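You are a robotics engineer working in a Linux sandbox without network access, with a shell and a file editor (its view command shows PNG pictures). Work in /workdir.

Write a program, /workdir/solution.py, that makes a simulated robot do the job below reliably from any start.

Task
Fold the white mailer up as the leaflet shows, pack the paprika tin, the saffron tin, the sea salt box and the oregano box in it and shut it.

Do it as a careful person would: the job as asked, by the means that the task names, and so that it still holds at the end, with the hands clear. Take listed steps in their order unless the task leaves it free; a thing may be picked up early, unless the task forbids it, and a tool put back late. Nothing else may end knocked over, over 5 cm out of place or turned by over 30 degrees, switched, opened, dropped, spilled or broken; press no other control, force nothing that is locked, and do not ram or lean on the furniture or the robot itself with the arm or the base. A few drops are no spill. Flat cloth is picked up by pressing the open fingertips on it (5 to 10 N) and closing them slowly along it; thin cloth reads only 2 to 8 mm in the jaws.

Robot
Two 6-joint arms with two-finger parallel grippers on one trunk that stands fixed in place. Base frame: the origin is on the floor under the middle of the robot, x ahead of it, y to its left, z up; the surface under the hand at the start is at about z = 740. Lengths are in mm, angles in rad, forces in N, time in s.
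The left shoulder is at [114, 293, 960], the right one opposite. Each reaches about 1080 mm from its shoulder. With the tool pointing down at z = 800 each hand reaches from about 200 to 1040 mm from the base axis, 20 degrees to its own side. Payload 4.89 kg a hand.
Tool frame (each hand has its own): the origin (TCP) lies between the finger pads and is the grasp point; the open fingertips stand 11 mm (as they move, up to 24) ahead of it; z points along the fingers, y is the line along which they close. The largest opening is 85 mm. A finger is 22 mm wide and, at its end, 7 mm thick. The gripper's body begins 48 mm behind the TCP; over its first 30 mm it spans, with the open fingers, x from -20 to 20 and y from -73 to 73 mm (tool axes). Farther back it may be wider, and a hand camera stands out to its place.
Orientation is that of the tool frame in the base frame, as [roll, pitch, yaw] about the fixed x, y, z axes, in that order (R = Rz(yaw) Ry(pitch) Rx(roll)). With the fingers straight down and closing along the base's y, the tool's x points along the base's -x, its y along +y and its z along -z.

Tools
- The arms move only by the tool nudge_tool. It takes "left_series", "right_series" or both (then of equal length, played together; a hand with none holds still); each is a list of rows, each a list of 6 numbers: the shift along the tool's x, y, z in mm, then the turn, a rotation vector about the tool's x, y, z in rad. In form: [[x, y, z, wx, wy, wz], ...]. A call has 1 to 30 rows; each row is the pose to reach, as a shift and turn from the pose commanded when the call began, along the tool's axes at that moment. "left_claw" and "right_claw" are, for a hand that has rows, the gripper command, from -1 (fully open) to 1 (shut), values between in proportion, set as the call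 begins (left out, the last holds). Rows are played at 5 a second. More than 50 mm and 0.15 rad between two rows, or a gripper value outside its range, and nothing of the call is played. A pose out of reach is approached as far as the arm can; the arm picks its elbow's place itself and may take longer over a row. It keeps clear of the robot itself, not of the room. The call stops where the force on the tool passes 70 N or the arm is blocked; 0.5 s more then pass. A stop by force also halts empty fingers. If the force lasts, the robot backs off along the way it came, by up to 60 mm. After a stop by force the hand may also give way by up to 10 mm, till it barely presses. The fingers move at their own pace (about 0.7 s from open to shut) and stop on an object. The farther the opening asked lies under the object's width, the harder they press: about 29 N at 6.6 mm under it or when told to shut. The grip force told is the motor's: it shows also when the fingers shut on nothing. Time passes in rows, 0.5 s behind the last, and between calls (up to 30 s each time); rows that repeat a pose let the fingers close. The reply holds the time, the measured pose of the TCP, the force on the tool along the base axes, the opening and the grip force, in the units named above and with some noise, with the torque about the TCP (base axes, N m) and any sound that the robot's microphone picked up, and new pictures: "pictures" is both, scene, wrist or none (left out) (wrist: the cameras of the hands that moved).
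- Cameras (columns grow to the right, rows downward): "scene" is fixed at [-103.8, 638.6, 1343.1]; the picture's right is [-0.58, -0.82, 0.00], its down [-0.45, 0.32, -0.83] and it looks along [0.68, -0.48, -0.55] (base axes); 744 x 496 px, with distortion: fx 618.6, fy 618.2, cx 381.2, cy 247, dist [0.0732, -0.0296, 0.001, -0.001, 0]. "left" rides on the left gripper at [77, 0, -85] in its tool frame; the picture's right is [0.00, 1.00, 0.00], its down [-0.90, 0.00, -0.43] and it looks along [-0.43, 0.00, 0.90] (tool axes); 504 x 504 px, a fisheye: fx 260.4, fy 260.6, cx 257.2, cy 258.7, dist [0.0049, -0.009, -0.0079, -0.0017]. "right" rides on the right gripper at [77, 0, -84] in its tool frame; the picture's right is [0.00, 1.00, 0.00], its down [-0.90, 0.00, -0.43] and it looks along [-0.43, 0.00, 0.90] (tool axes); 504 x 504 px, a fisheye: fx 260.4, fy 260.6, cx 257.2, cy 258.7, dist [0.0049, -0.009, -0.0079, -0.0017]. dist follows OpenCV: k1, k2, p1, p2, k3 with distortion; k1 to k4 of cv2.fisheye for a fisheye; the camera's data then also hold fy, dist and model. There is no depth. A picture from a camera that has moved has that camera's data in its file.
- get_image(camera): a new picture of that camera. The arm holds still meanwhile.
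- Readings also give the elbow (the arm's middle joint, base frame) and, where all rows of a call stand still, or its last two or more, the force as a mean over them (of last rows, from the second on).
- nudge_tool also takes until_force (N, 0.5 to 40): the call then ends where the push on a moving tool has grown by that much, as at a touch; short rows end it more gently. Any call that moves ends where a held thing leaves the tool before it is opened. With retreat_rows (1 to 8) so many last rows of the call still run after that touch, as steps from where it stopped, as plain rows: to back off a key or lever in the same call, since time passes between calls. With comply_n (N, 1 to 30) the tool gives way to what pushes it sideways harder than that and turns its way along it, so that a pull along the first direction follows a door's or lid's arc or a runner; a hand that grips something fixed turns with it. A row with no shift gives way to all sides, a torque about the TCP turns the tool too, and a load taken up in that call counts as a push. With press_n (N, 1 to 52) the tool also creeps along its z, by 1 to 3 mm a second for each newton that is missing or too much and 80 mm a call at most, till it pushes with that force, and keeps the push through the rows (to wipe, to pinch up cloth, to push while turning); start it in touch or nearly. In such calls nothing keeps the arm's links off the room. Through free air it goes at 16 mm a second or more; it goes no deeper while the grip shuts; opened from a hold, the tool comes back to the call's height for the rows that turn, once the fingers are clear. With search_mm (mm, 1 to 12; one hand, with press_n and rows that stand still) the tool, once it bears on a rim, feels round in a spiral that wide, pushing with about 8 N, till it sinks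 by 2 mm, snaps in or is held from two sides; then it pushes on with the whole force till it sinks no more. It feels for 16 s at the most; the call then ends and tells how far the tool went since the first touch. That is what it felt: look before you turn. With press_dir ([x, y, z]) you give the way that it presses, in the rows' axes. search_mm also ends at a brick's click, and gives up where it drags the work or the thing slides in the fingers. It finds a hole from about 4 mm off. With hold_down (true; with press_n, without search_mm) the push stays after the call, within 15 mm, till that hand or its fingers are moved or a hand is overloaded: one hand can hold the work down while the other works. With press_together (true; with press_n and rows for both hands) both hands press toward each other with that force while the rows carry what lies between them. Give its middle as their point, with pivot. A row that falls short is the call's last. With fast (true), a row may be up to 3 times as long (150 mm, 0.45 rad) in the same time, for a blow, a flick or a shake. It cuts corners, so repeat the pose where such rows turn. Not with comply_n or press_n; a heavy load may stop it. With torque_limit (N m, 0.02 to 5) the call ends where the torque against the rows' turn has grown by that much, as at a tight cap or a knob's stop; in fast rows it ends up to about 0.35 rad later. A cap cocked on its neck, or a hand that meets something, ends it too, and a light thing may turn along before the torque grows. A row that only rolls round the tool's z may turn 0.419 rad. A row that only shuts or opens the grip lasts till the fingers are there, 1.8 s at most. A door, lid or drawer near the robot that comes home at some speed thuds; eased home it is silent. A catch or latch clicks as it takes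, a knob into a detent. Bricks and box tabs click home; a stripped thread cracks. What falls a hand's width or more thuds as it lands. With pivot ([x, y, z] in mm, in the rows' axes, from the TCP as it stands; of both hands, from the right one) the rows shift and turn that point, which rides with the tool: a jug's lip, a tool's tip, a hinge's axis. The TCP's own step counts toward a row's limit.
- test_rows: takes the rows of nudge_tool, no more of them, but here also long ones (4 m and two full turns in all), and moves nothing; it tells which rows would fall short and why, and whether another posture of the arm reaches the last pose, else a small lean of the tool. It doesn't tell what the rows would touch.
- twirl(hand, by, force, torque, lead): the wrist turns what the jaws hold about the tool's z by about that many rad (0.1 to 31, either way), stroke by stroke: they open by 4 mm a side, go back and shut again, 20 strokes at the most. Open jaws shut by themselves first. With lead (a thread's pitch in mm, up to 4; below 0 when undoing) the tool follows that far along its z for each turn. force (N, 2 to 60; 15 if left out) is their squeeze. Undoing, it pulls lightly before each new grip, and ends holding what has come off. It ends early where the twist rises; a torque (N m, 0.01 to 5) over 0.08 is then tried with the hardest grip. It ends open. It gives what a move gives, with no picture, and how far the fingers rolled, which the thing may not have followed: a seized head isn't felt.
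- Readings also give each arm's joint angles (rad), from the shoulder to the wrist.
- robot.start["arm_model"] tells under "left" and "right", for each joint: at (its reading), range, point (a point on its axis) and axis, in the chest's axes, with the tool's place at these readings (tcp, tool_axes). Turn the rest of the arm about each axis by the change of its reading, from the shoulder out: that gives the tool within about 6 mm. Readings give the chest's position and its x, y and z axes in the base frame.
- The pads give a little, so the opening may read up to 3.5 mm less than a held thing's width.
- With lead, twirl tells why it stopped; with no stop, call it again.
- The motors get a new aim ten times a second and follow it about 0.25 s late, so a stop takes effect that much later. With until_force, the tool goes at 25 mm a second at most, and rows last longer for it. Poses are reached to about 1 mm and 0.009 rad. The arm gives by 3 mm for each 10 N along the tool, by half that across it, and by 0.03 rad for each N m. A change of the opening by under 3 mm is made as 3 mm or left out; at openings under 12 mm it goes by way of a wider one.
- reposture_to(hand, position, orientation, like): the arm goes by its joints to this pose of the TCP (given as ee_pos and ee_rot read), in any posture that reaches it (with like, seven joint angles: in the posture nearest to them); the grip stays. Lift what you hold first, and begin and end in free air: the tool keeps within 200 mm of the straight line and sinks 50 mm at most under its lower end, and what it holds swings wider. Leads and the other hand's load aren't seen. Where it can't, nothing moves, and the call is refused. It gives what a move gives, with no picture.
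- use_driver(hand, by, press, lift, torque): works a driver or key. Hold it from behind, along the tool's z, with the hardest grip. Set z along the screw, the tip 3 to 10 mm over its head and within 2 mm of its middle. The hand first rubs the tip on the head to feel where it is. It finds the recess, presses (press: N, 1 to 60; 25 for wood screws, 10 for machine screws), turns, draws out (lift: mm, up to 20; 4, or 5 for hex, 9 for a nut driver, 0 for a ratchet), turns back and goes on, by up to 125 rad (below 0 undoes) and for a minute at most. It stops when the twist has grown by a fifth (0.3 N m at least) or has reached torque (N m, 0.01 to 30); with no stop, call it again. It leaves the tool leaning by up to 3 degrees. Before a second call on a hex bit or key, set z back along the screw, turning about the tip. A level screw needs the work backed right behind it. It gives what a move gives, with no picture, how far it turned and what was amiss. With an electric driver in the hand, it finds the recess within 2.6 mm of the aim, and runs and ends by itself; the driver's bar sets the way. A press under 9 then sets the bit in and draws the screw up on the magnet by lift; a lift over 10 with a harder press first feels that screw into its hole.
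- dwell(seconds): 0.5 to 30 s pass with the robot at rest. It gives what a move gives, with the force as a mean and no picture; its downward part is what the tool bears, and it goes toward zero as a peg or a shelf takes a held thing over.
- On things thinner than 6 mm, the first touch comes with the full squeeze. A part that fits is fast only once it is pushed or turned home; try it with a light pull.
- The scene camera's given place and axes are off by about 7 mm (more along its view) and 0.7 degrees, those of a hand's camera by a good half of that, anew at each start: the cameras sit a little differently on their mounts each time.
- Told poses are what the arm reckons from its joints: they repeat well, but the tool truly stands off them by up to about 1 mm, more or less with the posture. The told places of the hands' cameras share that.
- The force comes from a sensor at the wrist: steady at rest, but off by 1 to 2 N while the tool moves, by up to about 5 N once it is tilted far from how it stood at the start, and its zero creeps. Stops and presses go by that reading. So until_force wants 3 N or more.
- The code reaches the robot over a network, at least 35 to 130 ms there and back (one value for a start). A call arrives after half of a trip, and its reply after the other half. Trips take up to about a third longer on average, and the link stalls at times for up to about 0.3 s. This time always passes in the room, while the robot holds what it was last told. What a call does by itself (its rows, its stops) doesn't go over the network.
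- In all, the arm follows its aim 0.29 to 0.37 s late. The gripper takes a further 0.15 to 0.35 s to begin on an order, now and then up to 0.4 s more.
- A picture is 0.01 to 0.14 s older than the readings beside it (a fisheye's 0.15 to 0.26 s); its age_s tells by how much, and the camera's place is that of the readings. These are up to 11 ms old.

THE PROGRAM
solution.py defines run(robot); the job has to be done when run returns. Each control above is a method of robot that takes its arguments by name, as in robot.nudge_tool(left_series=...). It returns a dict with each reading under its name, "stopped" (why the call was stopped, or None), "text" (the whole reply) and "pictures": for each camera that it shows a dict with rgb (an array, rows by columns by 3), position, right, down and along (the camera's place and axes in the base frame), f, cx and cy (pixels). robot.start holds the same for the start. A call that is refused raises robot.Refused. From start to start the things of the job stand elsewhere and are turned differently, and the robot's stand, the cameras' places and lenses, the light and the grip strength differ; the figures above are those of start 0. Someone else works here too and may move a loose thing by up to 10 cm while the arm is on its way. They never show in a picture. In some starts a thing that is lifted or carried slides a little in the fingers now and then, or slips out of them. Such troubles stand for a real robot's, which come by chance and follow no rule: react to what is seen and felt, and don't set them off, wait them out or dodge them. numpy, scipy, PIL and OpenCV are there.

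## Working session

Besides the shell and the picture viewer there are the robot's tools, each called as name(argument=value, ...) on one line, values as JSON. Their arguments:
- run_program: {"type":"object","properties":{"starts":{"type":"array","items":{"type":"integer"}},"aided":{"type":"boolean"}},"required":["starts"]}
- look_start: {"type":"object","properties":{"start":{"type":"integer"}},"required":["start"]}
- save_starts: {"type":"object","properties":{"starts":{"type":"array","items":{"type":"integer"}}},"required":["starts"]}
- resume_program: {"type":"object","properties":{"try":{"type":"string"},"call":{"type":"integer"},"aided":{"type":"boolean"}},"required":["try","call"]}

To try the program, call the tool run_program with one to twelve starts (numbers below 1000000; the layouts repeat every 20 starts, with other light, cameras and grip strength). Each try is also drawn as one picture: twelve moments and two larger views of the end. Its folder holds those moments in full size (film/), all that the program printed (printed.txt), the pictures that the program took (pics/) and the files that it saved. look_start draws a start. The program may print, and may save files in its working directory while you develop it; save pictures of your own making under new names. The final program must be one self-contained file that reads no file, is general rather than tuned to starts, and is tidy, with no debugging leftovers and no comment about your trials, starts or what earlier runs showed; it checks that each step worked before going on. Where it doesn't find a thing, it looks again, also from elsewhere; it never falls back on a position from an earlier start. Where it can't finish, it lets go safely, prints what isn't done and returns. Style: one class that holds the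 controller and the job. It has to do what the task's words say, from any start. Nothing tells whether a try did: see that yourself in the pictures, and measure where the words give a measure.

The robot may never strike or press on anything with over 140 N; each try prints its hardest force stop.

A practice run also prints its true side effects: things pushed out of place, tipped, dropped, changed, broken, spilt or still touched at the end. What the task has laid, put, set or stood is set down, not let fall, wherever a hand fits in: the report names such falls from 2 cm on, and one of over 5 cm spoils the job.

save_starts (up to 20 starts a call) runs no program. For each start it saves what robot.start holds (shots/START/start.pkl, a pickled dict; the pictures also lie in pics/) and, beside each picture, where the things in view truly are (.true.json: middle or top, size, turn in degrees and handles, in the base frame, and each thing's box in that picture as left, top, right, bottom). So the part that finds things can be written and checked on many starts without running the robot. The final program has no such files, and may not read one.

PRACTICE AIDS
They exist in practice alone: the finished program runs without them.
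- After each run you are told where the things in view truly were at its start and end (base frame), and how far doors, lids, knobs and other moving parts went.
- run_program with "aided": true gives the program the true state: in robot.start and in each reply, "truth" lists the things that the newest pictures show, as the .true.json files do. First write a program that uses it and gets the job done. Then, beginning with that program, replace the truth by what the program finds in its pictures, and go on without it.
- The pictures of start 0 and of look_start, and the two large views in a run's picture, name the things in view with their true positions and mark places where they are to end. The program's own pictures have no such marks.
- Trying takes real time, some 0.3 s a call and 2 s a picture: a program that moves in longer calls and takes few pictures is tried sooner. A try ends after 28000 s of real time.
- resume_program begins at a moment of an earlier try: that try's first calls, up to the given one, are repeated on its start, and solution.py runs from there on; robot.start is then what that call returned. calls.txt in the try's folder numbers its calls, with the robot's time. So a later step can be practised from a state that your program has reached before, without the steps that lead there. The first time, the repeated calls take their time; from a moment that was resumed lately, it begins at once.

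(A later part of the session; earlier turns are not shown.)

View /workdir/v/o.png

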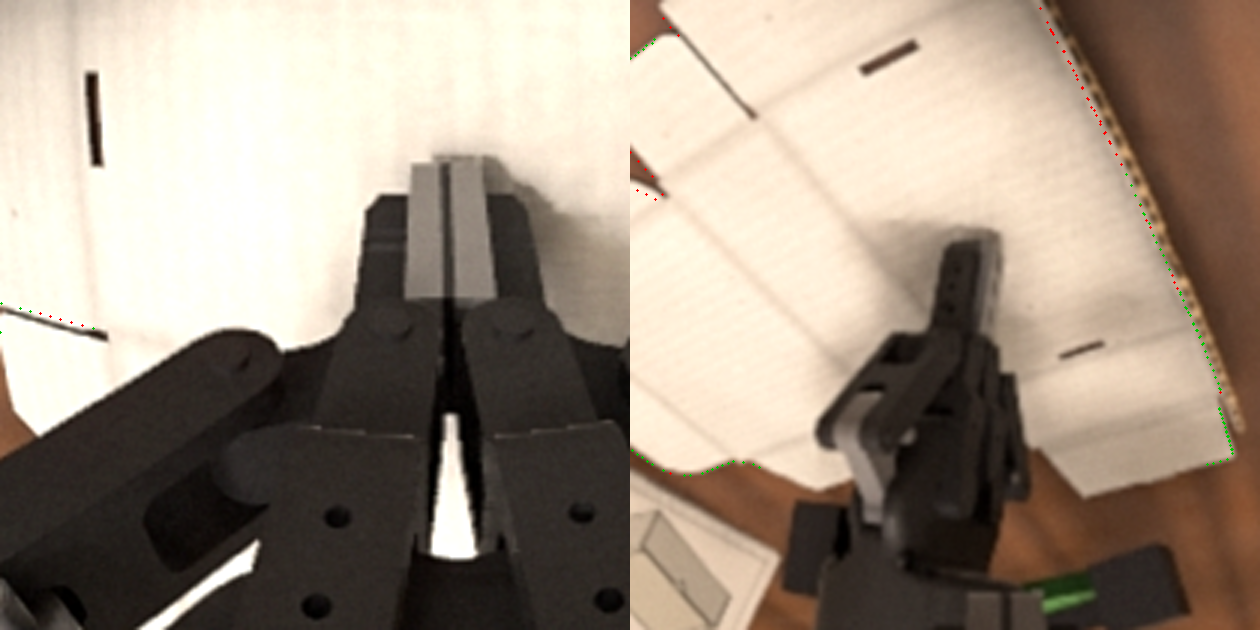

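run_program(starts=[30,32,34,35,36,37], aided=true)

```text
start 30: the program ran to its end; ended at 943 s after 424 calls; force stops 0; side effects: none; picture: runs/071_start30/film.png
truly, at the start (base frame, mm): white mailer middle [475.0, 51.0, 741.0], turned -115.0 degrees; paprika tin middle [383.0, 439.0, 749.0], turned 139.0 degrees; white mailer inside top [478.0, 49.0, 743.0], turned -115.0 degrees; saffron tin middle [430.0, -283.0, 748.0], turned 115.0 degrees; sea salt box middle [556.0, -190.0, 749.0], turned -133.0 degrees; oregano box middle [462.0, 326.0, 749.0], turned -143.0 degrees; white mailer right lid wing middle [574.0, -103.0, 741.0], turned to 0.0 degrees (shut 90.0, open 0.0); white mailer right back ear middle [498.0, -79.0, 741.0], turned to 0.0 degrees (shut 90.0, open 0.0); white mailer lid middle [614.0, -16.0, 741.0], turned to -0.0 degrees (shut 90.0, open 0.0); white mailer right wall top middle [412.0, -80.0, 741.0], turned to -0.0 degrees (shut 90.0, open 0.0); white mailer right outer wall middle [425.0, -53.0, 741.0], turned to -0.0 degrees (shut 90.0, open 0.0); white mailer right inner wall middle [400.0, -106.0, 741.0], turned to -0.0 degrees (shut 90.0, open 0.0); white mailer back wall middle [545.0, 17.0, 741.0], turned to -0.0 degrees (shut 90.0, open 0.0); white mailer tuck flap middle [680.0, -47.0, 741.0], turned to -0.0 degrees (shut 90.0, open 0.0); white mailer left inner wall middle [549.0, 208.0, 741.0], turned to -0.0 degrees (shut 90.0, open 0.0); white mailer right front ear middle [359.0, -13.0, 741.0], turned to -0.0 degrees (shut 90.0, open 0.0)
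truly, at the end (base frame, mm): white mailer right wall top middle [477.0, -86.0, 794.0], turned to 94.9 degrees (shut 90.0, open 0.0); white mailer left wall top middle [478.0, 85.0, 794.0], turned to 94.6 degrees (shut 90.0, open 0.0); white mailer lid middle [478.0, 0.0, 792.0], turned to 91.5 degrees (shut 90.0, open 0.0); white mailer right lid wing middle [478.0, -76.0, 773.0], turned to 93.7 degrees (shut 90.0, open 0.0); white mailer left lid wing middle [478.0, 75.0, 773.0], turned to 94.2 degrees (shut 90.0, open 0.0); white mailer right inner wall middle [477.0, -82.0, 768.0], turned to 84.3 degrees (shut 90.0, open 0.0); white mailer right outer wall middle [477.0, -89.0, 768.0], turned to 89.5 degrees (shut 90.0, open 0.0); white mailer left inner wall middle [478.0, 81.0, 768.0], turned to 84.6 degrees (shut 90.0, open 0.0); white mailer left outer wall middle [478.0, 88.0, 768.0], turned to 89.5 degrees (shut 90.0, open 0.0); white mailer front wall middle [426.0, 0.0, 768.0], turned to 89.3 degrees (shut 90.0, open 0.0); white mailer tuck flap middle [429.0, 0.0, 767.0], turned to 88.0 degrees (shut 90.0, open 0.0); white mailer back wall middle [528.0, -1.0, 768.0], turned to 91.1 degrees (shut 90.0, open 0.0); mailer leaflet middle [846.0, 32.0, 873.0], turned -90.0 degrees
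truly, parts that move: white mailer right lid wing turns from 90 (shut) to 0 (open) degrees: 0 at the start, -0.2 to 172 on the way, 93.7 at the end; white mailer right back ear turns from 90 (shut) to 0 (open) degrees: 0 at the start, -12 to 146.1 on the way, 89.4 at the end; white mailer lid turns from 90 (shut) to 0 (open) degrees: -0 at the start, -55 to 91.5 on the way, 91.5 at the end; white mailer right wall top turns from 90 (shut) to 0 (open) degrees: -0 at the start, -0 to 98.6 on the way, 94.9 at the end; white mailer right outer wall turns from 90 (shut) to 0 (open) degrees: -0 at the start, -0.1 to 90.5 on the way, 89.5 at the end; white mailer right inner wall turns from 90 (shut) to 0 (open) degrees: -0 at the start, -0 to 109.7 on the way, 84.3 at the end; white mailer back wall turns from 90 (shut) to 0 (open) degrees: -0 at the start, -0 to 133.2 on the way, 91.1 at the end; white mailer tuck flap turns from 90 (shut) to 0 (open) degrees: -0 at the start, -0.2 to 117.7 on the way, 88 at the end
DONE

start 32: the program ran to its end; ended at 899 s after 403 calls; force stops 0; side effects: none; picture: runs/071_start32/film.png
truly, at the start (base frame, mm): white mailer middle [411.0, -1.0, 741.0], turned -65.0 degrees; paprika tin middle [500.0, 258.0, 749.0], turned -156.0 degrees; white mailer inside top [414.0, 1.0, 743.0], turned -65.0 degrees; saffron tin middle [495.0, -295.0, 748.0], turned 66.0 degrees; sea salt box middle [402.0, -248.0, 749.0], turned 7.0 degrees; oregano box middle [629.0, 321.0, 749.0], turned 22.0 degrees; white mailer right inner wall middle [484.0, -159.0, 741.0], turned to -0.0 degrees (shut 90.0, open 0.0); white mailer right wall top middle [472.0, -132.0, 741.0], turned to -0.0 degrees (shut 90.0,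 open 0.0); white mailer right outer wall middle [459.0, -105.0, 741.0], turned to -0.0 degrees (shut 90.0, open 0.0); white mailer right back ear middle [525.0, -66.0, 741.0], turned to 0.0 degrees (shut 90.0, open 0.0); white mailer tuck flap middle [617.0, 95.0, 741.0], turned to -0.0 degrees (shut 90.0, open 0.0); white mailer left lid wing middle [511.0, 152.0, 741.0], turned to 0.0 degrees (shut 90.0, open 0.0); white mailer right lid wing middle [592.0, -23.0, 741.0], turned to 0.0 degrees (shut 90.0, open 0.0); white mailer right front ear middle [386.0, -130.0, 741.0], turned to -0.0 degrees (shut 90.0, open 0.0); mailer leaflet middle [854.0, -117.0, 873.0], turned -89.0 degrees; white mailer lid middle [551.0, 64.0, 741.0], turned to -0.0 degrees (shut 90.0, open 0.0)
truly, at the end (base frame, mm): white mailer left wall top middle [477.0, 82.0, 794.0], turned to 94.7 degrees (shut 90.0, open 0.0); white mailer right wall top middle [484.0, -88.0, 794.0], turned to 94.9 degrees (shut 90.0, open 0.0); white mailer lid middle [481.0, -3.0, 792.0], turned to 91.3 degrees (shut 90.0, open 0.0); white mailer left lid wing middle [478.0, 73.0, 773.0], turned to 93.6 degrees (shut 90.0, open 0.0); white mailer right lid wing middle [484.0, -79.0, 773.0], turned to 92.5 degrees (shut 90.0, open 0.0); white mailer left inner wall middle [477.0, 78.0, 768.0], turned to 84.5 degrees (shut 90.0, open 0.0); white mailer left outer wall middle [477.0, 86.0, 768.0], turned to 89.5 degrees (shut 90.0, open 0.0); white mailer right inner wall middle [484.0, -84.0, 768.0], turned to 84.3 degrees (shut 90.0, open 0.0); white mailer right outer wall middle [484.0, -91.0, 768.0], turned to 89.5 degrees (shut 90.0, open 0.0); white mailer front wall middle [429.0, -5.0, 768.0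], turned to 89.1 degrees (shut 90.0, open 0.0); white mailer tuck flap middle [432.0, -5.0, 767.0], turned to 88.2 degrees (shut 90.0, open 0.0); white mailer back wall middle [531.0, -1.0, 768.0], turned to 91.3 degrees (shut 90.0, open 0.0); mailer leaflet middle [854.0, -117.0, 873.0], turned -89.0 degrees
truly, parts that move: white mailer right inner wall turns from 90 (shut) to 0 (open) degrees: -0 at the start, -0 to 109.1 on the way, 84.3 at the end; white mailer right wall top turns from 90 (shut) to 0 (open) degrees: -0 at the start, -0 to 98.9 on the way, 94.9 at the end; white mailer right outer wall turns from 90 (shut) to 0 (open) degrees: -0 at the start, -0.1 to 90.5 on the way, 89.5 at the end; white mailer right back ear turns from 90 (shut) to 0 (open) degrees: 0 at the start, -12.1 to 141.9 on the way, 89.4 at the end; white mailer tuck flap turns from 90 (shut) to 0 (open) degrees: -0 at the start, -0.1 to 114.7 on the way, 88.2 at the end; white mailer left lid wing turns from 90 (shut) to 0 (open) degrees: 0 at the start, -0.4 to 169.7 on the way, 93.6 at the end; white mailer right lid wing turns from 90 (shut) to 0 (open) degrees: 0 at the start, 0 to 169.7 on the way, 92.5 at the end; white mailer right front ear turns from 90 (shut) to 0 (open) degrees: -0 at the start, -0 to 147.5 on the way, 89.4 at the end
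95 fold_front/stand_up q=0.65 box=1,482,2 ERR[-0.3 -1.3 -0.2] F=81
106 fold_back/stand_up q=0.64 box=1,481,2 ERR[ 0.  -1.5 -0.2] RBe=67
DONE

start 34: the program ran to its end; ended at 944 s after 427 calls; force stops 0; side effects: none; picture: runs/071_start34/film.png
truly, at the start (base frame, mm): white mailer middle [474.0, 42.0, 741.0], turned -56.0 degrees; paprika tin middle [372.0, 309.0, 749.0], turned -86.0 degrees; white mailer inside top [478.0, 44.0, 743.0], turned -56.0 degrees; saffron tin middle [506.0, -258.0, 748.0], turned -120.0 degrees; sea salt box middle [386.0, -207.0, 749.0], turned -52.0 degrees; oregano box middle [513.0, 307.0, 749.0], turned 9.0 degrees; white mailer right inner wall middle [572.0, -102.0, 741.0], turned to -0.0 degrees (shut 90.0, open 0.0); white mailer left lid wing middle [549.0, 209.0, 741.0], turned to 0.0 degrees (shut 90.0, open 0.0); white mailer right wall top middle [556.0, -78.0, 741.0], turned to -0.0 degrees (shut 90.0, open 0.0); white mailer right front ear middle [471.0, -90.0, 741.0], turned to -0.0 degrees (shut 90.0, open 0.0); white mailer right outer wall middle [539.0, -53.0, 741.0], turned to -0.0 degrees (shut 90.0, open 0.0); white mailer tuck flap middle [662.0, 170.0, 741.0], turned to -0.0 degrees (shut 90.0, open 0.0); mailer leaflet middle [842.0, -77.0, 873.0], turned -93.0 degrees; white mailer left back ear middle [477.0, 174.0, 741.0], turned to 0.0 degrees (shut 90.0, open 0.0); white mailer right back ear middle [598.0, -4.0, 741.0], turned to 0.0 degrees (shut 90.0, open 0.0); white mailer lid middle [602.0, 129.0, 741.0], turned to -0.0 degrees (shut 90.0, open 0.0)
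truly, at the end (base frame, mm): white mailer left wall top middle [479.0, 84.0, 794.0], turned to 94.7 degrees (shut 90.0, open 0.0); white mailer right wall top middle [486.0, -86.0, 794.0], turned to 94.9 degrees (shut 90.0, open 0.0); white mailer lid middle [483.0, -1.0, 792.0], turned to 91.4 degrees (shut 90.0, open 0.0); white mailer left lid wing middle [480.0, 75.0, 773.0], turned to 92.6 degrees (shut 90.0, open 0.0); white mailer right lid wing middle [486.0, -77.0, 773.0], turned to 92.8 degrees (shut 90.0, open 0.0); white mailer left inner wall middle [479.0, 81.0, 768.0], turned to 84.5 degrees (shut 90.0, open 0.0); white mailer left outer wall middle [479.0, 88.0, 768.0], turned to 89.5 degrees (shut 90.0, open 0.0); white mailer right inner wall middle [486.0, -82.0, 768.0], turned to 84.3 degrees (shut 90.0, open 0.0); white mailer right outer wall middle [486.0, -89.0, 768.0], turned to 89.5 degrees (shut 90.0, open 0.0); white mailer front wall middle [431.0, -3.0, 768.0], turned to 89.2 degrees (shut 90.0, open 0.0); white mailer tuck flap middle [434.0, -3.0, 767.0], turned to 88.0 degrees (shut 90.0, open 0.0); white mailer back wall middle [533.0, 1.0, 768.0], turned to 91.2 degrees (shut 90.0, open 0.0); mailer leaflet middle [842.0, -77.0, 873.0], turned -93.0 degrees
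truly, parts that move: white mailer right inner wall turns from 90 (shut) to 0 (open) degrees: -0 at the start, -0 to 109 on the way, 84.3 at the end; white mailer left lid wing turns from 90 (shut) to 0 (open) degrees: 0 at the start, 0 to 169.6 on the way, 92.6 at the end; white mailer right wall top turns from 90 (shut) to 0 (open) degrees: -0 at the start, -0 to 98.5 on the way, 94.9 at the end; white mailer right front ear turns from 90 (shut) to 0 (open) degrees: -0 at the start, -0 to 145.5 on the way, 89.4 at the end; white mailer right outer wall turns from 90 (shut) to 0 (open) degrees: -0 at the start, -0.1 to 90.5 on the way, 89.5 at the end; white mailer tuck flap turns from 90 (shut) to 0 (open) degrees: -0 at the start, -0 to 115.2 on the way, 88 at the end; white mailer left back ear turns from 90 (shut) to 0 (open) degrees: 0 at the start, 0 to 145.5 on the way, 89.4 at the end; white mailer right back ear turns from 90 (shut) to 0 (open) degrees: 0 at the start, -11.8 to 144 on the way, 89.4 at the end
325 pack/put_in/carry STOP stopped in row 8 (right hand): the held thing left the tool; the commanded pose is now the measured 
334 packed sea salt box False [ 240. -137.] -1 (array([228., -25.,   9.]), 1)
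DONE

start 35: the program ran to its end; ended at 919 s after 413 calls; force stops 0; side effects: none; picture: runs/071_start35/film.png
truly, at the start (base frame, mm): white mailer middle [459.0, -85.0, 741.0], turned -86.0 degrees; paprika tin middle [491.0, 190.0, 749.0], turned 59.0 degrees; white mailer inside top [463.0, -85.0, 743.0], turned -86.0 degrees; saffron tin middle [552.0, -344.0, 748.0], turned 71.0 degrees; sea salt box middle [590.0, -267.0, 749.0], turned 177.0 degrees; oregano box middle [670.0, 146.0, 749.0], turned -2.0 degrees; white mailer left back ear middle [528.0, 27.0, 741.0], turned to 0.0 degrees (shut 90.0, open 0.0); white mailer left inner wall middle [447.0, 89.0, 741.0], turned to -0.0 degrees (shut 90.0, open 0.0); white mailer left wall top middle [449.0, 60.0, 741.0], turned to -0.0 degrees (shut 90.0, open 0.0); white mailer left lid wing middle [607.0, 21.0, 741.0], turned to 0.0 degrees (shut 90.0, open 0.0); white mailer left outer wall middle [451.0, 30.0, 741.0], turned to -0.0 degrees (shut 90.0, open 0.0); white mailer left front ear middle [375.0, 17.0, 741.0], turned to -0.0 degrees (shut 90.0, open 0.0); white mailer back wall middle [537.0, -80.0, 741.0], turned to -0.0 degrees (shut 90.0, open 0.0); white mailer lid middle [613.0, -74.0, 741.0], turned to -0.0 degrees (shut 90.0, open 0.0); white mailer tuck flap middle [686.0, -70.0, 741.0], turned to -0.0 degrees (shut 90.0, open 0.0); white mailer right inner wall middle [471.0, -258.0, 741.0], turned to -0.0 degrees (shut 90.0, open 0.0)
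truly, at the end (base frame, mm): white mailer right wall top middle [499.0, -87.0, 794.0], turned to 94.9 degrees (shut 90.0, open 0.0); white mailer left wall top middle [506.0, 84.0, 794.0], turned to 94.7 degrees (shut 90.0, open 0.0); white mailer lid middle [503.0, -2.0, 792.0], turned to 91.4 degrees (shut 90.0, open 0.0); white mailer right lid wing middle [500.0, -77.0, 773.0], turned to 93.0 degrees (shut 90.0, open 0.0); white mailer left lid wing middle [506.0, 74.0, 773.0], turned to 93.5 degrees (shut 90.0, open 0.0); white mailer right inner wall middle [499.0, -83.0, 768.0], turned to 84.3 degrees (shut 90.0, open 0.0); white mailer right outer wall middle [499.0, -90.0, 768.0], turned to 89.5 degrees (shut 90.0, open 0.0); white mailer left inner wall middle [506.0, 80.0, 768.0], turned to 84.5 degrees (shut 90.0, open 0.0); white mailer left outer wall middle [506.0, 87.0, 768.0], turned to 89.5 degrees (shut 90.0, open 0.0); white mailer front wall middle [451.0, 1.0, 768.0], turned to 89.3 degrees (shut 90.0, open 0.0); white mailer tuck flap middle [454.0, 1.0, 767.0], turned to 88.0 degrees (shut 90.0, open 0.0); white mailer back wall middle [553.0, -4.0, 768.0], turned to 91.2 degrees (shut 90.0, open 0.0); mailer leaflet middle [873.0, -69.0, 873.0], turned -99.0 degrees
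truly, parts that move: white mailer left back ear turns from 90 (shut) to 0 (open) degrees: 0 at the start, 0 to 143.2 on the way, 89.4 at the end; white mailer left inner wall turns from 90 (shut) to 0 (open) degrees: -0 at the start, -0 to 98.9 on the way, 84.5 at the end; white mailer left wall top turns from 90 (shut) to 0 (open) degrees: -0 at the start, -0 to 98.9 on the way, 94.7 at the end; white mailer left lid wing turns from 90 (shut) to 0 (open) degrees: 0 at the start, 0 to 170.6 on the way, 93.5 at the end; white mailer left outer wall turns from 90 (shut) to 0 (open) degrees: -0 at the start, -0.1 to 90.5 on the way, 89.5 at the end; white mailer left front ear turns from 90 (shut) to 0 (open) degrees: -0 at the start, -0.3 to 147.6 on the way, 89.4 at the end; white mailer back wall turns from 90 (shut) to 0 (open) degrees: -0 at the start, -0 to 132.5 on the way, 91.2 at the end; white mailer lid turns from 90 (shut) to 0 (open) degrees: -0 at the start, -52.8 to 91.5 on the way, 91.4 at the end
DONE

start 36: the program ran to its end; ended at 937 s after 431 calls; force stops 1, the hardest at 70 N; side effects: none; picture: runs/071_start36/film.png
truly, at the start (base frame, mm): white mailer middle [439.0, 82.0, 741.0], turned -110.0 degrees; paprika tin middle [380.0, 422.0, 749.0], turned -139.0 degrees; white mailer inside top [443.0, 81.0, 743.0], turned -110.0 degrees; saffron tin middle [345.0, -214.0, 748.0], turned 127.0 degrees; sea salt box middle [625.0, -151.0, 749.0], turned -88.0 degrees; oregano box middle [509.0, 385.0, 749.0], turned -172.0 degrees; white mailer right lid wing middle [551.0, -62.0, 741.0], turned to 0.0 degrees (shut 90.0, open 0.0); white mailer tuck flap middle [652.0, 3.0, 741.0], turned to -0.0 degrees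 (shut 90.0, open 0.0); white mailer lid middle [584.0, 28.0, 741.0], turned to -0.0 degrees (shut 90.0, open 0.0); white mailer right back ear middle [473.0, -45.0, 741.0], turned to 0.0 degrees (shut 90.0, open 0.0); white mailer back wall middle [512.0, 55.0, 741.0], turned to -0.0 degrees (shut 90.0, open 0.0); white mailer left inner wall middle [500.0, 245.0, 741.0], turned to -0.0 degrees (shut 90.0, open 0.0); white mailer left lid wing middle [618.0, 118.0, 741.0], turned to 0.0 degrees (shut 90.0, open 0.0); white mailer right inner wall middle [378.0, -81.0, 741.0], turned to -0.0 degrees (shut 90.0, open 0.0); white mailer right wall top middle [388.0, -53.0, 741.0], turned to -0.0 degrees (shut 90.0, open 0.0); white mailer right outer wall middle [399.0, -26.0, 741.0], turned to -0.0 degrees (shut 90.0, open 0.0)
truly, at the end (base frame, mm): white mailer middle [465.0, 3.0, 741.0], turned -89.0 degrees; white mailer right wall top middle [466.0, -82.0, 794.0], turned to 94.9 degrees (shut 90.0, open 0.0); white mailer left wall top middle [464.0, 89.0, 794.0], turned to 94.5 degrees (shut 90.0, open 0.0); white mailer lid middle [465.0, 3.0, 792.0], turned to 91.2 degrees (shut 90.0, open 0.0); white mailer right lid wing middle [466.0, -70.0, 773.0], turned to 99.4 degrees (shut 90.0, open 0.0); white mailer left lid wing middle [464.0, 78.0, 773.0], turned to 98.3 degrees (shut 90.0, open 0.0); white mailer right inner wall middle [466.0, -78.0, 768.0], turned to 84.3 degrees (shut 90.0, open 0.0); white mailer left inner wall middle [464.0, 85.0, 768.0], turned to 84.7 degrees (shut 90.0, open 0.0); white mailer right outer wall middle [466.0, -85.0, 768.0], turned to 89.5 degrees (shut 90.0, open 0.0); white mailer left outer wall middle [464.0,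 92.0, 768.0], turned to 89.5 degrees (shut 90.0, open 0.0); white mailer front wall middle [413.0, 3.0, 768.0], turned to 89.1 degrees (shut 90.0, open 0.0); white mailer tuck flap middle [416.0, 3.0, 767.0], turned to 88.3 degrees (shut 90.0, open 0.0); white mailer back wall middle [516.0, 4.0, 768.0], turned to 91.4 degrees (shut 90.0, open 0.0); mailer leaflet middle [810.0, 198.0, 873.0], turned -80.0 degrees
truly, parts that move: white mailer right lid wing turns from 90 (shut) to 0 (open) degrees: 0 at the start, -0.1 to 172 on the way, 99.4 at the end; white mailer tuck flap turns from 90 (shut) to 0 (open) degrees: -0 at the start, -0.8 to 116.4 on the way, 88.3 at the end; white mailer lid turns from 90 (shut) to 0 (open) degrees: -0 at the start, -53.1 to 91.3 on the way, 91.2 at the end; white mailer right back ear turns from 90 (shut) to 0 (open) degrees: 0 at the start, -11.9 to 143.7 on the way, 89.4 at the end; white mailer back wall turns from 90 (shut) to 0 (open) degrees: -0 at the start, -0 to 132.7 on the way, 91.4 at the end; white mailer left inner wall turns from 90 (shut) to 0 (open) degrees: -0 at the start, -0 to 109.1 on the way, 84.7 at the end; white mailer left lid wing turns from 90 (shut) to 0 (open) degrees: 0 at the start, 0 to 172 on the way, 98.3 at the end; white mailer right inner wall turns from 90 (shut) to 0 (open) degrees: -0 at the start, -0 to 101.8 on the way, 84.3 at the end
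Trouble with the front wall: the arm was stopped: stopped in row 7 (left hand): the force on the tool passed its limit at 70 N (the readings are from after the stop); the commanded pose is now the measured one.
  at 68 [] 
346 pack/put_in/carry STOP stopped in row 8 (left hand): the held thing left the tool; the commanded pose is now the measured o
355 packed oregano box False [-431.   52.] -1 (array([-378.,   39.,    9.]), -179)
DONE

start 37: the program ran to its end; ended at 840 s after 392 calls; force stops 0; side effects: none; picture: runs/071_start37/film.png
truly, at the start (base frame, mm): white mailer middle [417.0, -10.0, 741.0], turned -97.0 degrees; paprika tin middle [515.0, 223.0, 749.0], turned -89.0 degrees; white mailer inside top [421.0, -10.0, 743.0], turned -97.0 degrees; saffron tin middle [512.0, -234.0, 748.0], turned -95.0 degrees; sea salt box middle [352.0, -267.0, 749.0], turned -55.0 degrees; oregano box middle [386.0, 269.0, 749.0], turned -78.0 degrees; white mailer left back ear middle [506.0, 87.0, 741.0], turned to 0.0 degrees (shut 90.0, open 0.0); white mailer left inner wall middle [438.0, 163.0, 741.0], turned to -0.0 degrees (shut 90.0, open 0.0); white mailer left wall top middle [435.0, 134.0, 741.0], turned to -0.0 degrees (shut 90.0, open 0.0); white mailer left lid wing middle [583.0, 67.0, 741.0], turned to 0.0 degrees (shut 90.0, open 0.0); white mailer left outer wall middle [431.0, 104.0, 741.0], turned to -0.0 degrees (shut 90.0, open 0.0); white mailer right lid wing middle [560.0, -124.0, 741.0], turned to 0.0 degrees (shut 90.0, open 0.0); white mailer right back ear middle [480.0, -126.0, 741.0], turned to 0.0 degrees (shut 90.0, open 0.0); white mailer right inner wall middle [396.0, -183.0, 741.0], turned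 to -0.0 degrees (shut 90.0, open 0.0); white mailer right wall top middle [400.0, -154.0, 741.0], turned to -0.0 degrees (shut 90.0, open 0.0); white mailer right outer wall middle [403.0, -124.0, 741.0], turned to -0.0 degrees (shut 90.0, open 0.0)
truly, at the end (base frame, mm): white mailer middle [478.0, 1.0, 741.0], turned -90.0 degrees; paprika tin middle [575.0, 269.0, 749.0], turned 0.0 degrees; white mailer inside top [482.0, 1.0, 743.0], turned -90.0 degrees; saffron tin middle [577.0, -268.0, 748.0], turned 180.0 degrees; sea salt box middle [352.0, -267.0, 749.0], turned -55.0 degrees; oregano box middle [386.0, 269.0, 749.0], turned -78.0 degrees; white mailer left lid wing middle [557.0, 96.0, 838.0], turned to -0.0 degrees (shut 90.0, open 0.0); white mailer left inner wall middle [478.0, 99.0, 798.0], turned to 78.7 degrees (shut 90.0, open 0.0); white mailer tuck flap middle [594.0, 0.0, 899.0], turned to -0.0 degrees (shut 90.0, open 0.0); white mailer left wall top middle [478.0, 123.0, 786.0], turned to 31.7 degrees (shut 90.0, open 0.0); white mailer lid middle [556.0, 0.0, 837.0], turned to -30.1 degrees (shut 90.0, open 0.0); white mailer left front ear middle [448.0, 87.0, 767.0], turned to 85.5 degrees (shut 90.0, open 0.0); white mailer left outer wall middle [478.0, 106.0, 762.0], turned to 51.1 degrees (shut 90.0, open 0.0); white mailer left back ear middle [508.0, 87.0, 767.0], turned to 85.5 degrees (shut 90.0, open 0.0); white mailer right lid wing middle [556.0, -96.0, 838.0], turned to 0.0 degrees (shut 90.0, open 0.0); white mailer front wall middle [426.0, 1.0, 768.0], turned to 89.0 degrees (shut 90.0, open 0.0)
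truly, parts that move: white mailer left back ear turns from 90 (shut) to 0 (open) degrees: 0 at the start, 0 to 144.7 on the way, 85.5 at the end; white mailer left inner wall turns from 90 (shut) to 0 (open) degrees: -0 at the start, -0 to 139.6 on the way, 78.7 at the end; white mailer left wall top turns from 90 (shut) to 0 (open) degrees: -0 at the start, -0 to 59 on the way, 31.7 at the end; white mailer left lid wing turns from 90 (shut) to 0 (open) degrees: 0 at the start, 0 to 0 on the way, -0 at the end; white mailer left outer wall turns from 90 (shut) to 0 (open) degrees: -0 at the start, -0.1 to 90.6 on the way, 51.1 at the end; white mailer right lid wing turns from 90 (shut) to 0 (open) degrees: 0 at the start, 0 to 0 on the way, 0 at the end; white mailer right back ear turns from 90 (shut) to 0 (open) degrees: 0 at the start, -11.7 to 144.2 on the way, 89.4 at the end; white mailer right inner wall turns from 90 (shut) to 0 (open) degrees: -0 at the start, -0 to 108.8 on the way, 84.8 at the end
267 lock_side q=0.71 box=-1,477,-1 ERR[-0.4  1.5  0.1] Lo=52 Lt=57(30) Li=50(79) LBe=83 LFe=81(85)
Trouble with the left side wall: the tab did not click home.
  at 267 [] 
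275  q=0.69 box=-1,476,-1 ERR[-1.4  1.2  0.1] Lt=45(30) Li=62(79) LBe=90 LFe=88
282 lock_side/hold_floor/hold q=0.77 box=-1,477,-1 Li=62(79) LBe=90(85)
307 lock_side q=0.74 box=-1,477,-1 ERR[-0.7  1.3  0.2] Lt=47(31) Li=62(79) LBe=90(85)
Trouble with the left side wall: the tab did not click home.
  at 307 [] 
315  q=0.70 box=-1,477,-1 ERR[-1.3  1.   0.3] Lt=41(31) Li=67(79) LBe=94 LFe=89(85)
347 lock_side q=0.73 box=-1,478,-0 Lt=47(32) Li=62(79) LBe=94(85)
Trouble with the left side wall: the tab did not click home.
  at 347 [] 
355  q=0.69 box=-2,478,-0 ERR[-1.4  1.5 -0. ] Lt=39(32) Li=70(79) LFe=90(85)
387 lock_side q=0.77 box=-1,479,-0 ERR[-0.6  1.7  0.2] Lt=47(32) Li=62(79) LBe=94(86) LFe=89(86)
Trouble with the left side wall: the tab did not click home.
  at 387 [] 
FAILED lockL
```

```bash
cd /workdir; sed -n '/== back/,/Trouble/p' runs/071_start37/log.txt | cut -c1-170; sed -n 1,14p runs/071_start36/log.txt | cut -c1-200
```

```text
== back call 112 t=245 real=269
120 fold_ears/hold_floor/hold q=0.72 box=1,474,-1 ERR[0.1 1.5 0.1] B=75 lid=-32
129 fold_ears q=0.88 box=-1,474,-1 ERR[-1.7  1.5  0.2] F=75 B=70 RBe=78 RFe=79
== earsR call 129 t=291 real=325
138 fold_ears/hold_floor/hold q=0.84 box=0,474,-1
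147 fold_ears q=0.90 box=0,475,-1 LBe=81 LFe=80
== earsL call 147 t=341 real=389
157 lift_side q=0.90 box=0,475,-1 Li=10
164 lift_side q=0.89 box=0,475,-1 Lo=43 Li=16
== stripL call 164 t=381 real=444
173 lift_side/hold_floor/hold q=0.80 box=1,475,-1 ERR[0.2 1.4 0.2] RFe=82
183 lift_side q=0.77 box=1,476,-1 ERR[0.1 1.3 0.2] Ri=12
190 lift_side q=0.79 box=1,476,-1 ERR[0.3 1.2 0.1] Ro=46 RFe=82(79)
== stripR call 190 t=440 real=516
195 lock_side/draw_walls q=0.94 box=0,476,-1
208 lock_side/draw_walls q=0.73 box=0,476,-1 ERR[-0.9  1.5  0.2] F=90 B=91 Lo=14 Ro=40 RBe=86 RFe=86
225 at_side/seat_side/grip/shift heard: click
229 seat level True
234 lock_side q=0.83 box=-1,477,-1 ERR[-1.2  1.9  0.4] Ro=88 RBe=89 RFe=89
== lockR call 234 t=522 real=610
241 lock_side/hold_floor/hold q=0.81 box=-1,476,-1 LBe=80
262 seat level True
267 lock_side q=0.71 box=-1,477,-1 ERR[-0.4  1.5  0.1] Lo=52 Lt=57(30) Li=50(79) LBe=83 LFe=81(85)
Trouble with the left side wall: the tab did not click home.
== survey call 18 t=17 real=29
26 make_room/park pick oregano box True [-386.  509.    8.] 39.3
38 make_room/park pick sea salt box True [152. 628. -90.] 39.9
45 make_room/review q=1.00 box=-83,439,-20
54 slide [-83. 439. -20.] [  0. 460.  -0.] moved
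57 make_room/review q=1.00 box=-1,458,-1
65 make_room/pin_blank/hold q=0.95 box=-1,458,-1
== room call 65 t=128 real=113
Trouble with the front wall: the arm was stopped: stopped in row 7 (left hand): the force on the tool passed its limit at 70 N (the readings are from after the stop); the commanded pose is now the mea
  at 68 [] 
{'F': 0, 'B': 0, 'RFe': 0, 'Lo': 1, 'LBe': 0, 'LFe': 0, 'Ro': 0, 'RBe': 1, 'lid': 0, 'Lt': 0, 'Lw': 0}
79  q=0.99 box=-0,460,-0
86 fold_front/pin_blank/hold q=0.96 box=-1,461,-0
102 fold_front/stand_up q=0.98 box=-0,466,0 F=79
```

```bash
cd /workdir && ls && wc -l src/* && cat mk2.sh && cat v/ed.py
```

```text
bench.py
blob.py
cam.py
dev.py
fit0.py
geo.py
lib.py
log.txt
mk.sh
mk2.sh
mont.py
pics
reach.py
runs
shots
solution.py
src
src_066
start0
t1.py
t10.py
t2.py
t3.py
t4.py
t5.py
t6.py
t7.py
t8.py
t9.py
tl.py
v
  227 src/a_head.py
  157 src/b_move.py
  255 src/c_see.py
   96 src/d_survey.py
  242 src/e_things.py
  231 src/f_fold.py
  168 src/g_shut.py
   56 src/h_work.py
  104 src/z_dev.py
 1536 total
#!/bin/bash
cd /workdir; cat src/[a-y]_*.py src/z_dev.py > lib.py; cat lib.py - > solution.py
def sub(p,a,b,n=1):
    s=open(p).read(); assert a in s,(p,a); open(p,'w').write(s.replace(a,b) if n==0 else s.replace(a,b,n))
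def between(p,a,b,new):
    s=open(p).read(); i=s.index(a); k=s.index(b,i) if b else len(s); open(p,'w').write(s[:i]+new+s[k:])
A='src/a_head.py'; B='src/b_move.py'; C='src/c_see.py'; D='src/d_survey.py'; E='src/e_things.py'; F='src/f_fold.py'; G='src/g_shut.py'; H='src/h_work.py'; Z='src/z_dev.py'
```

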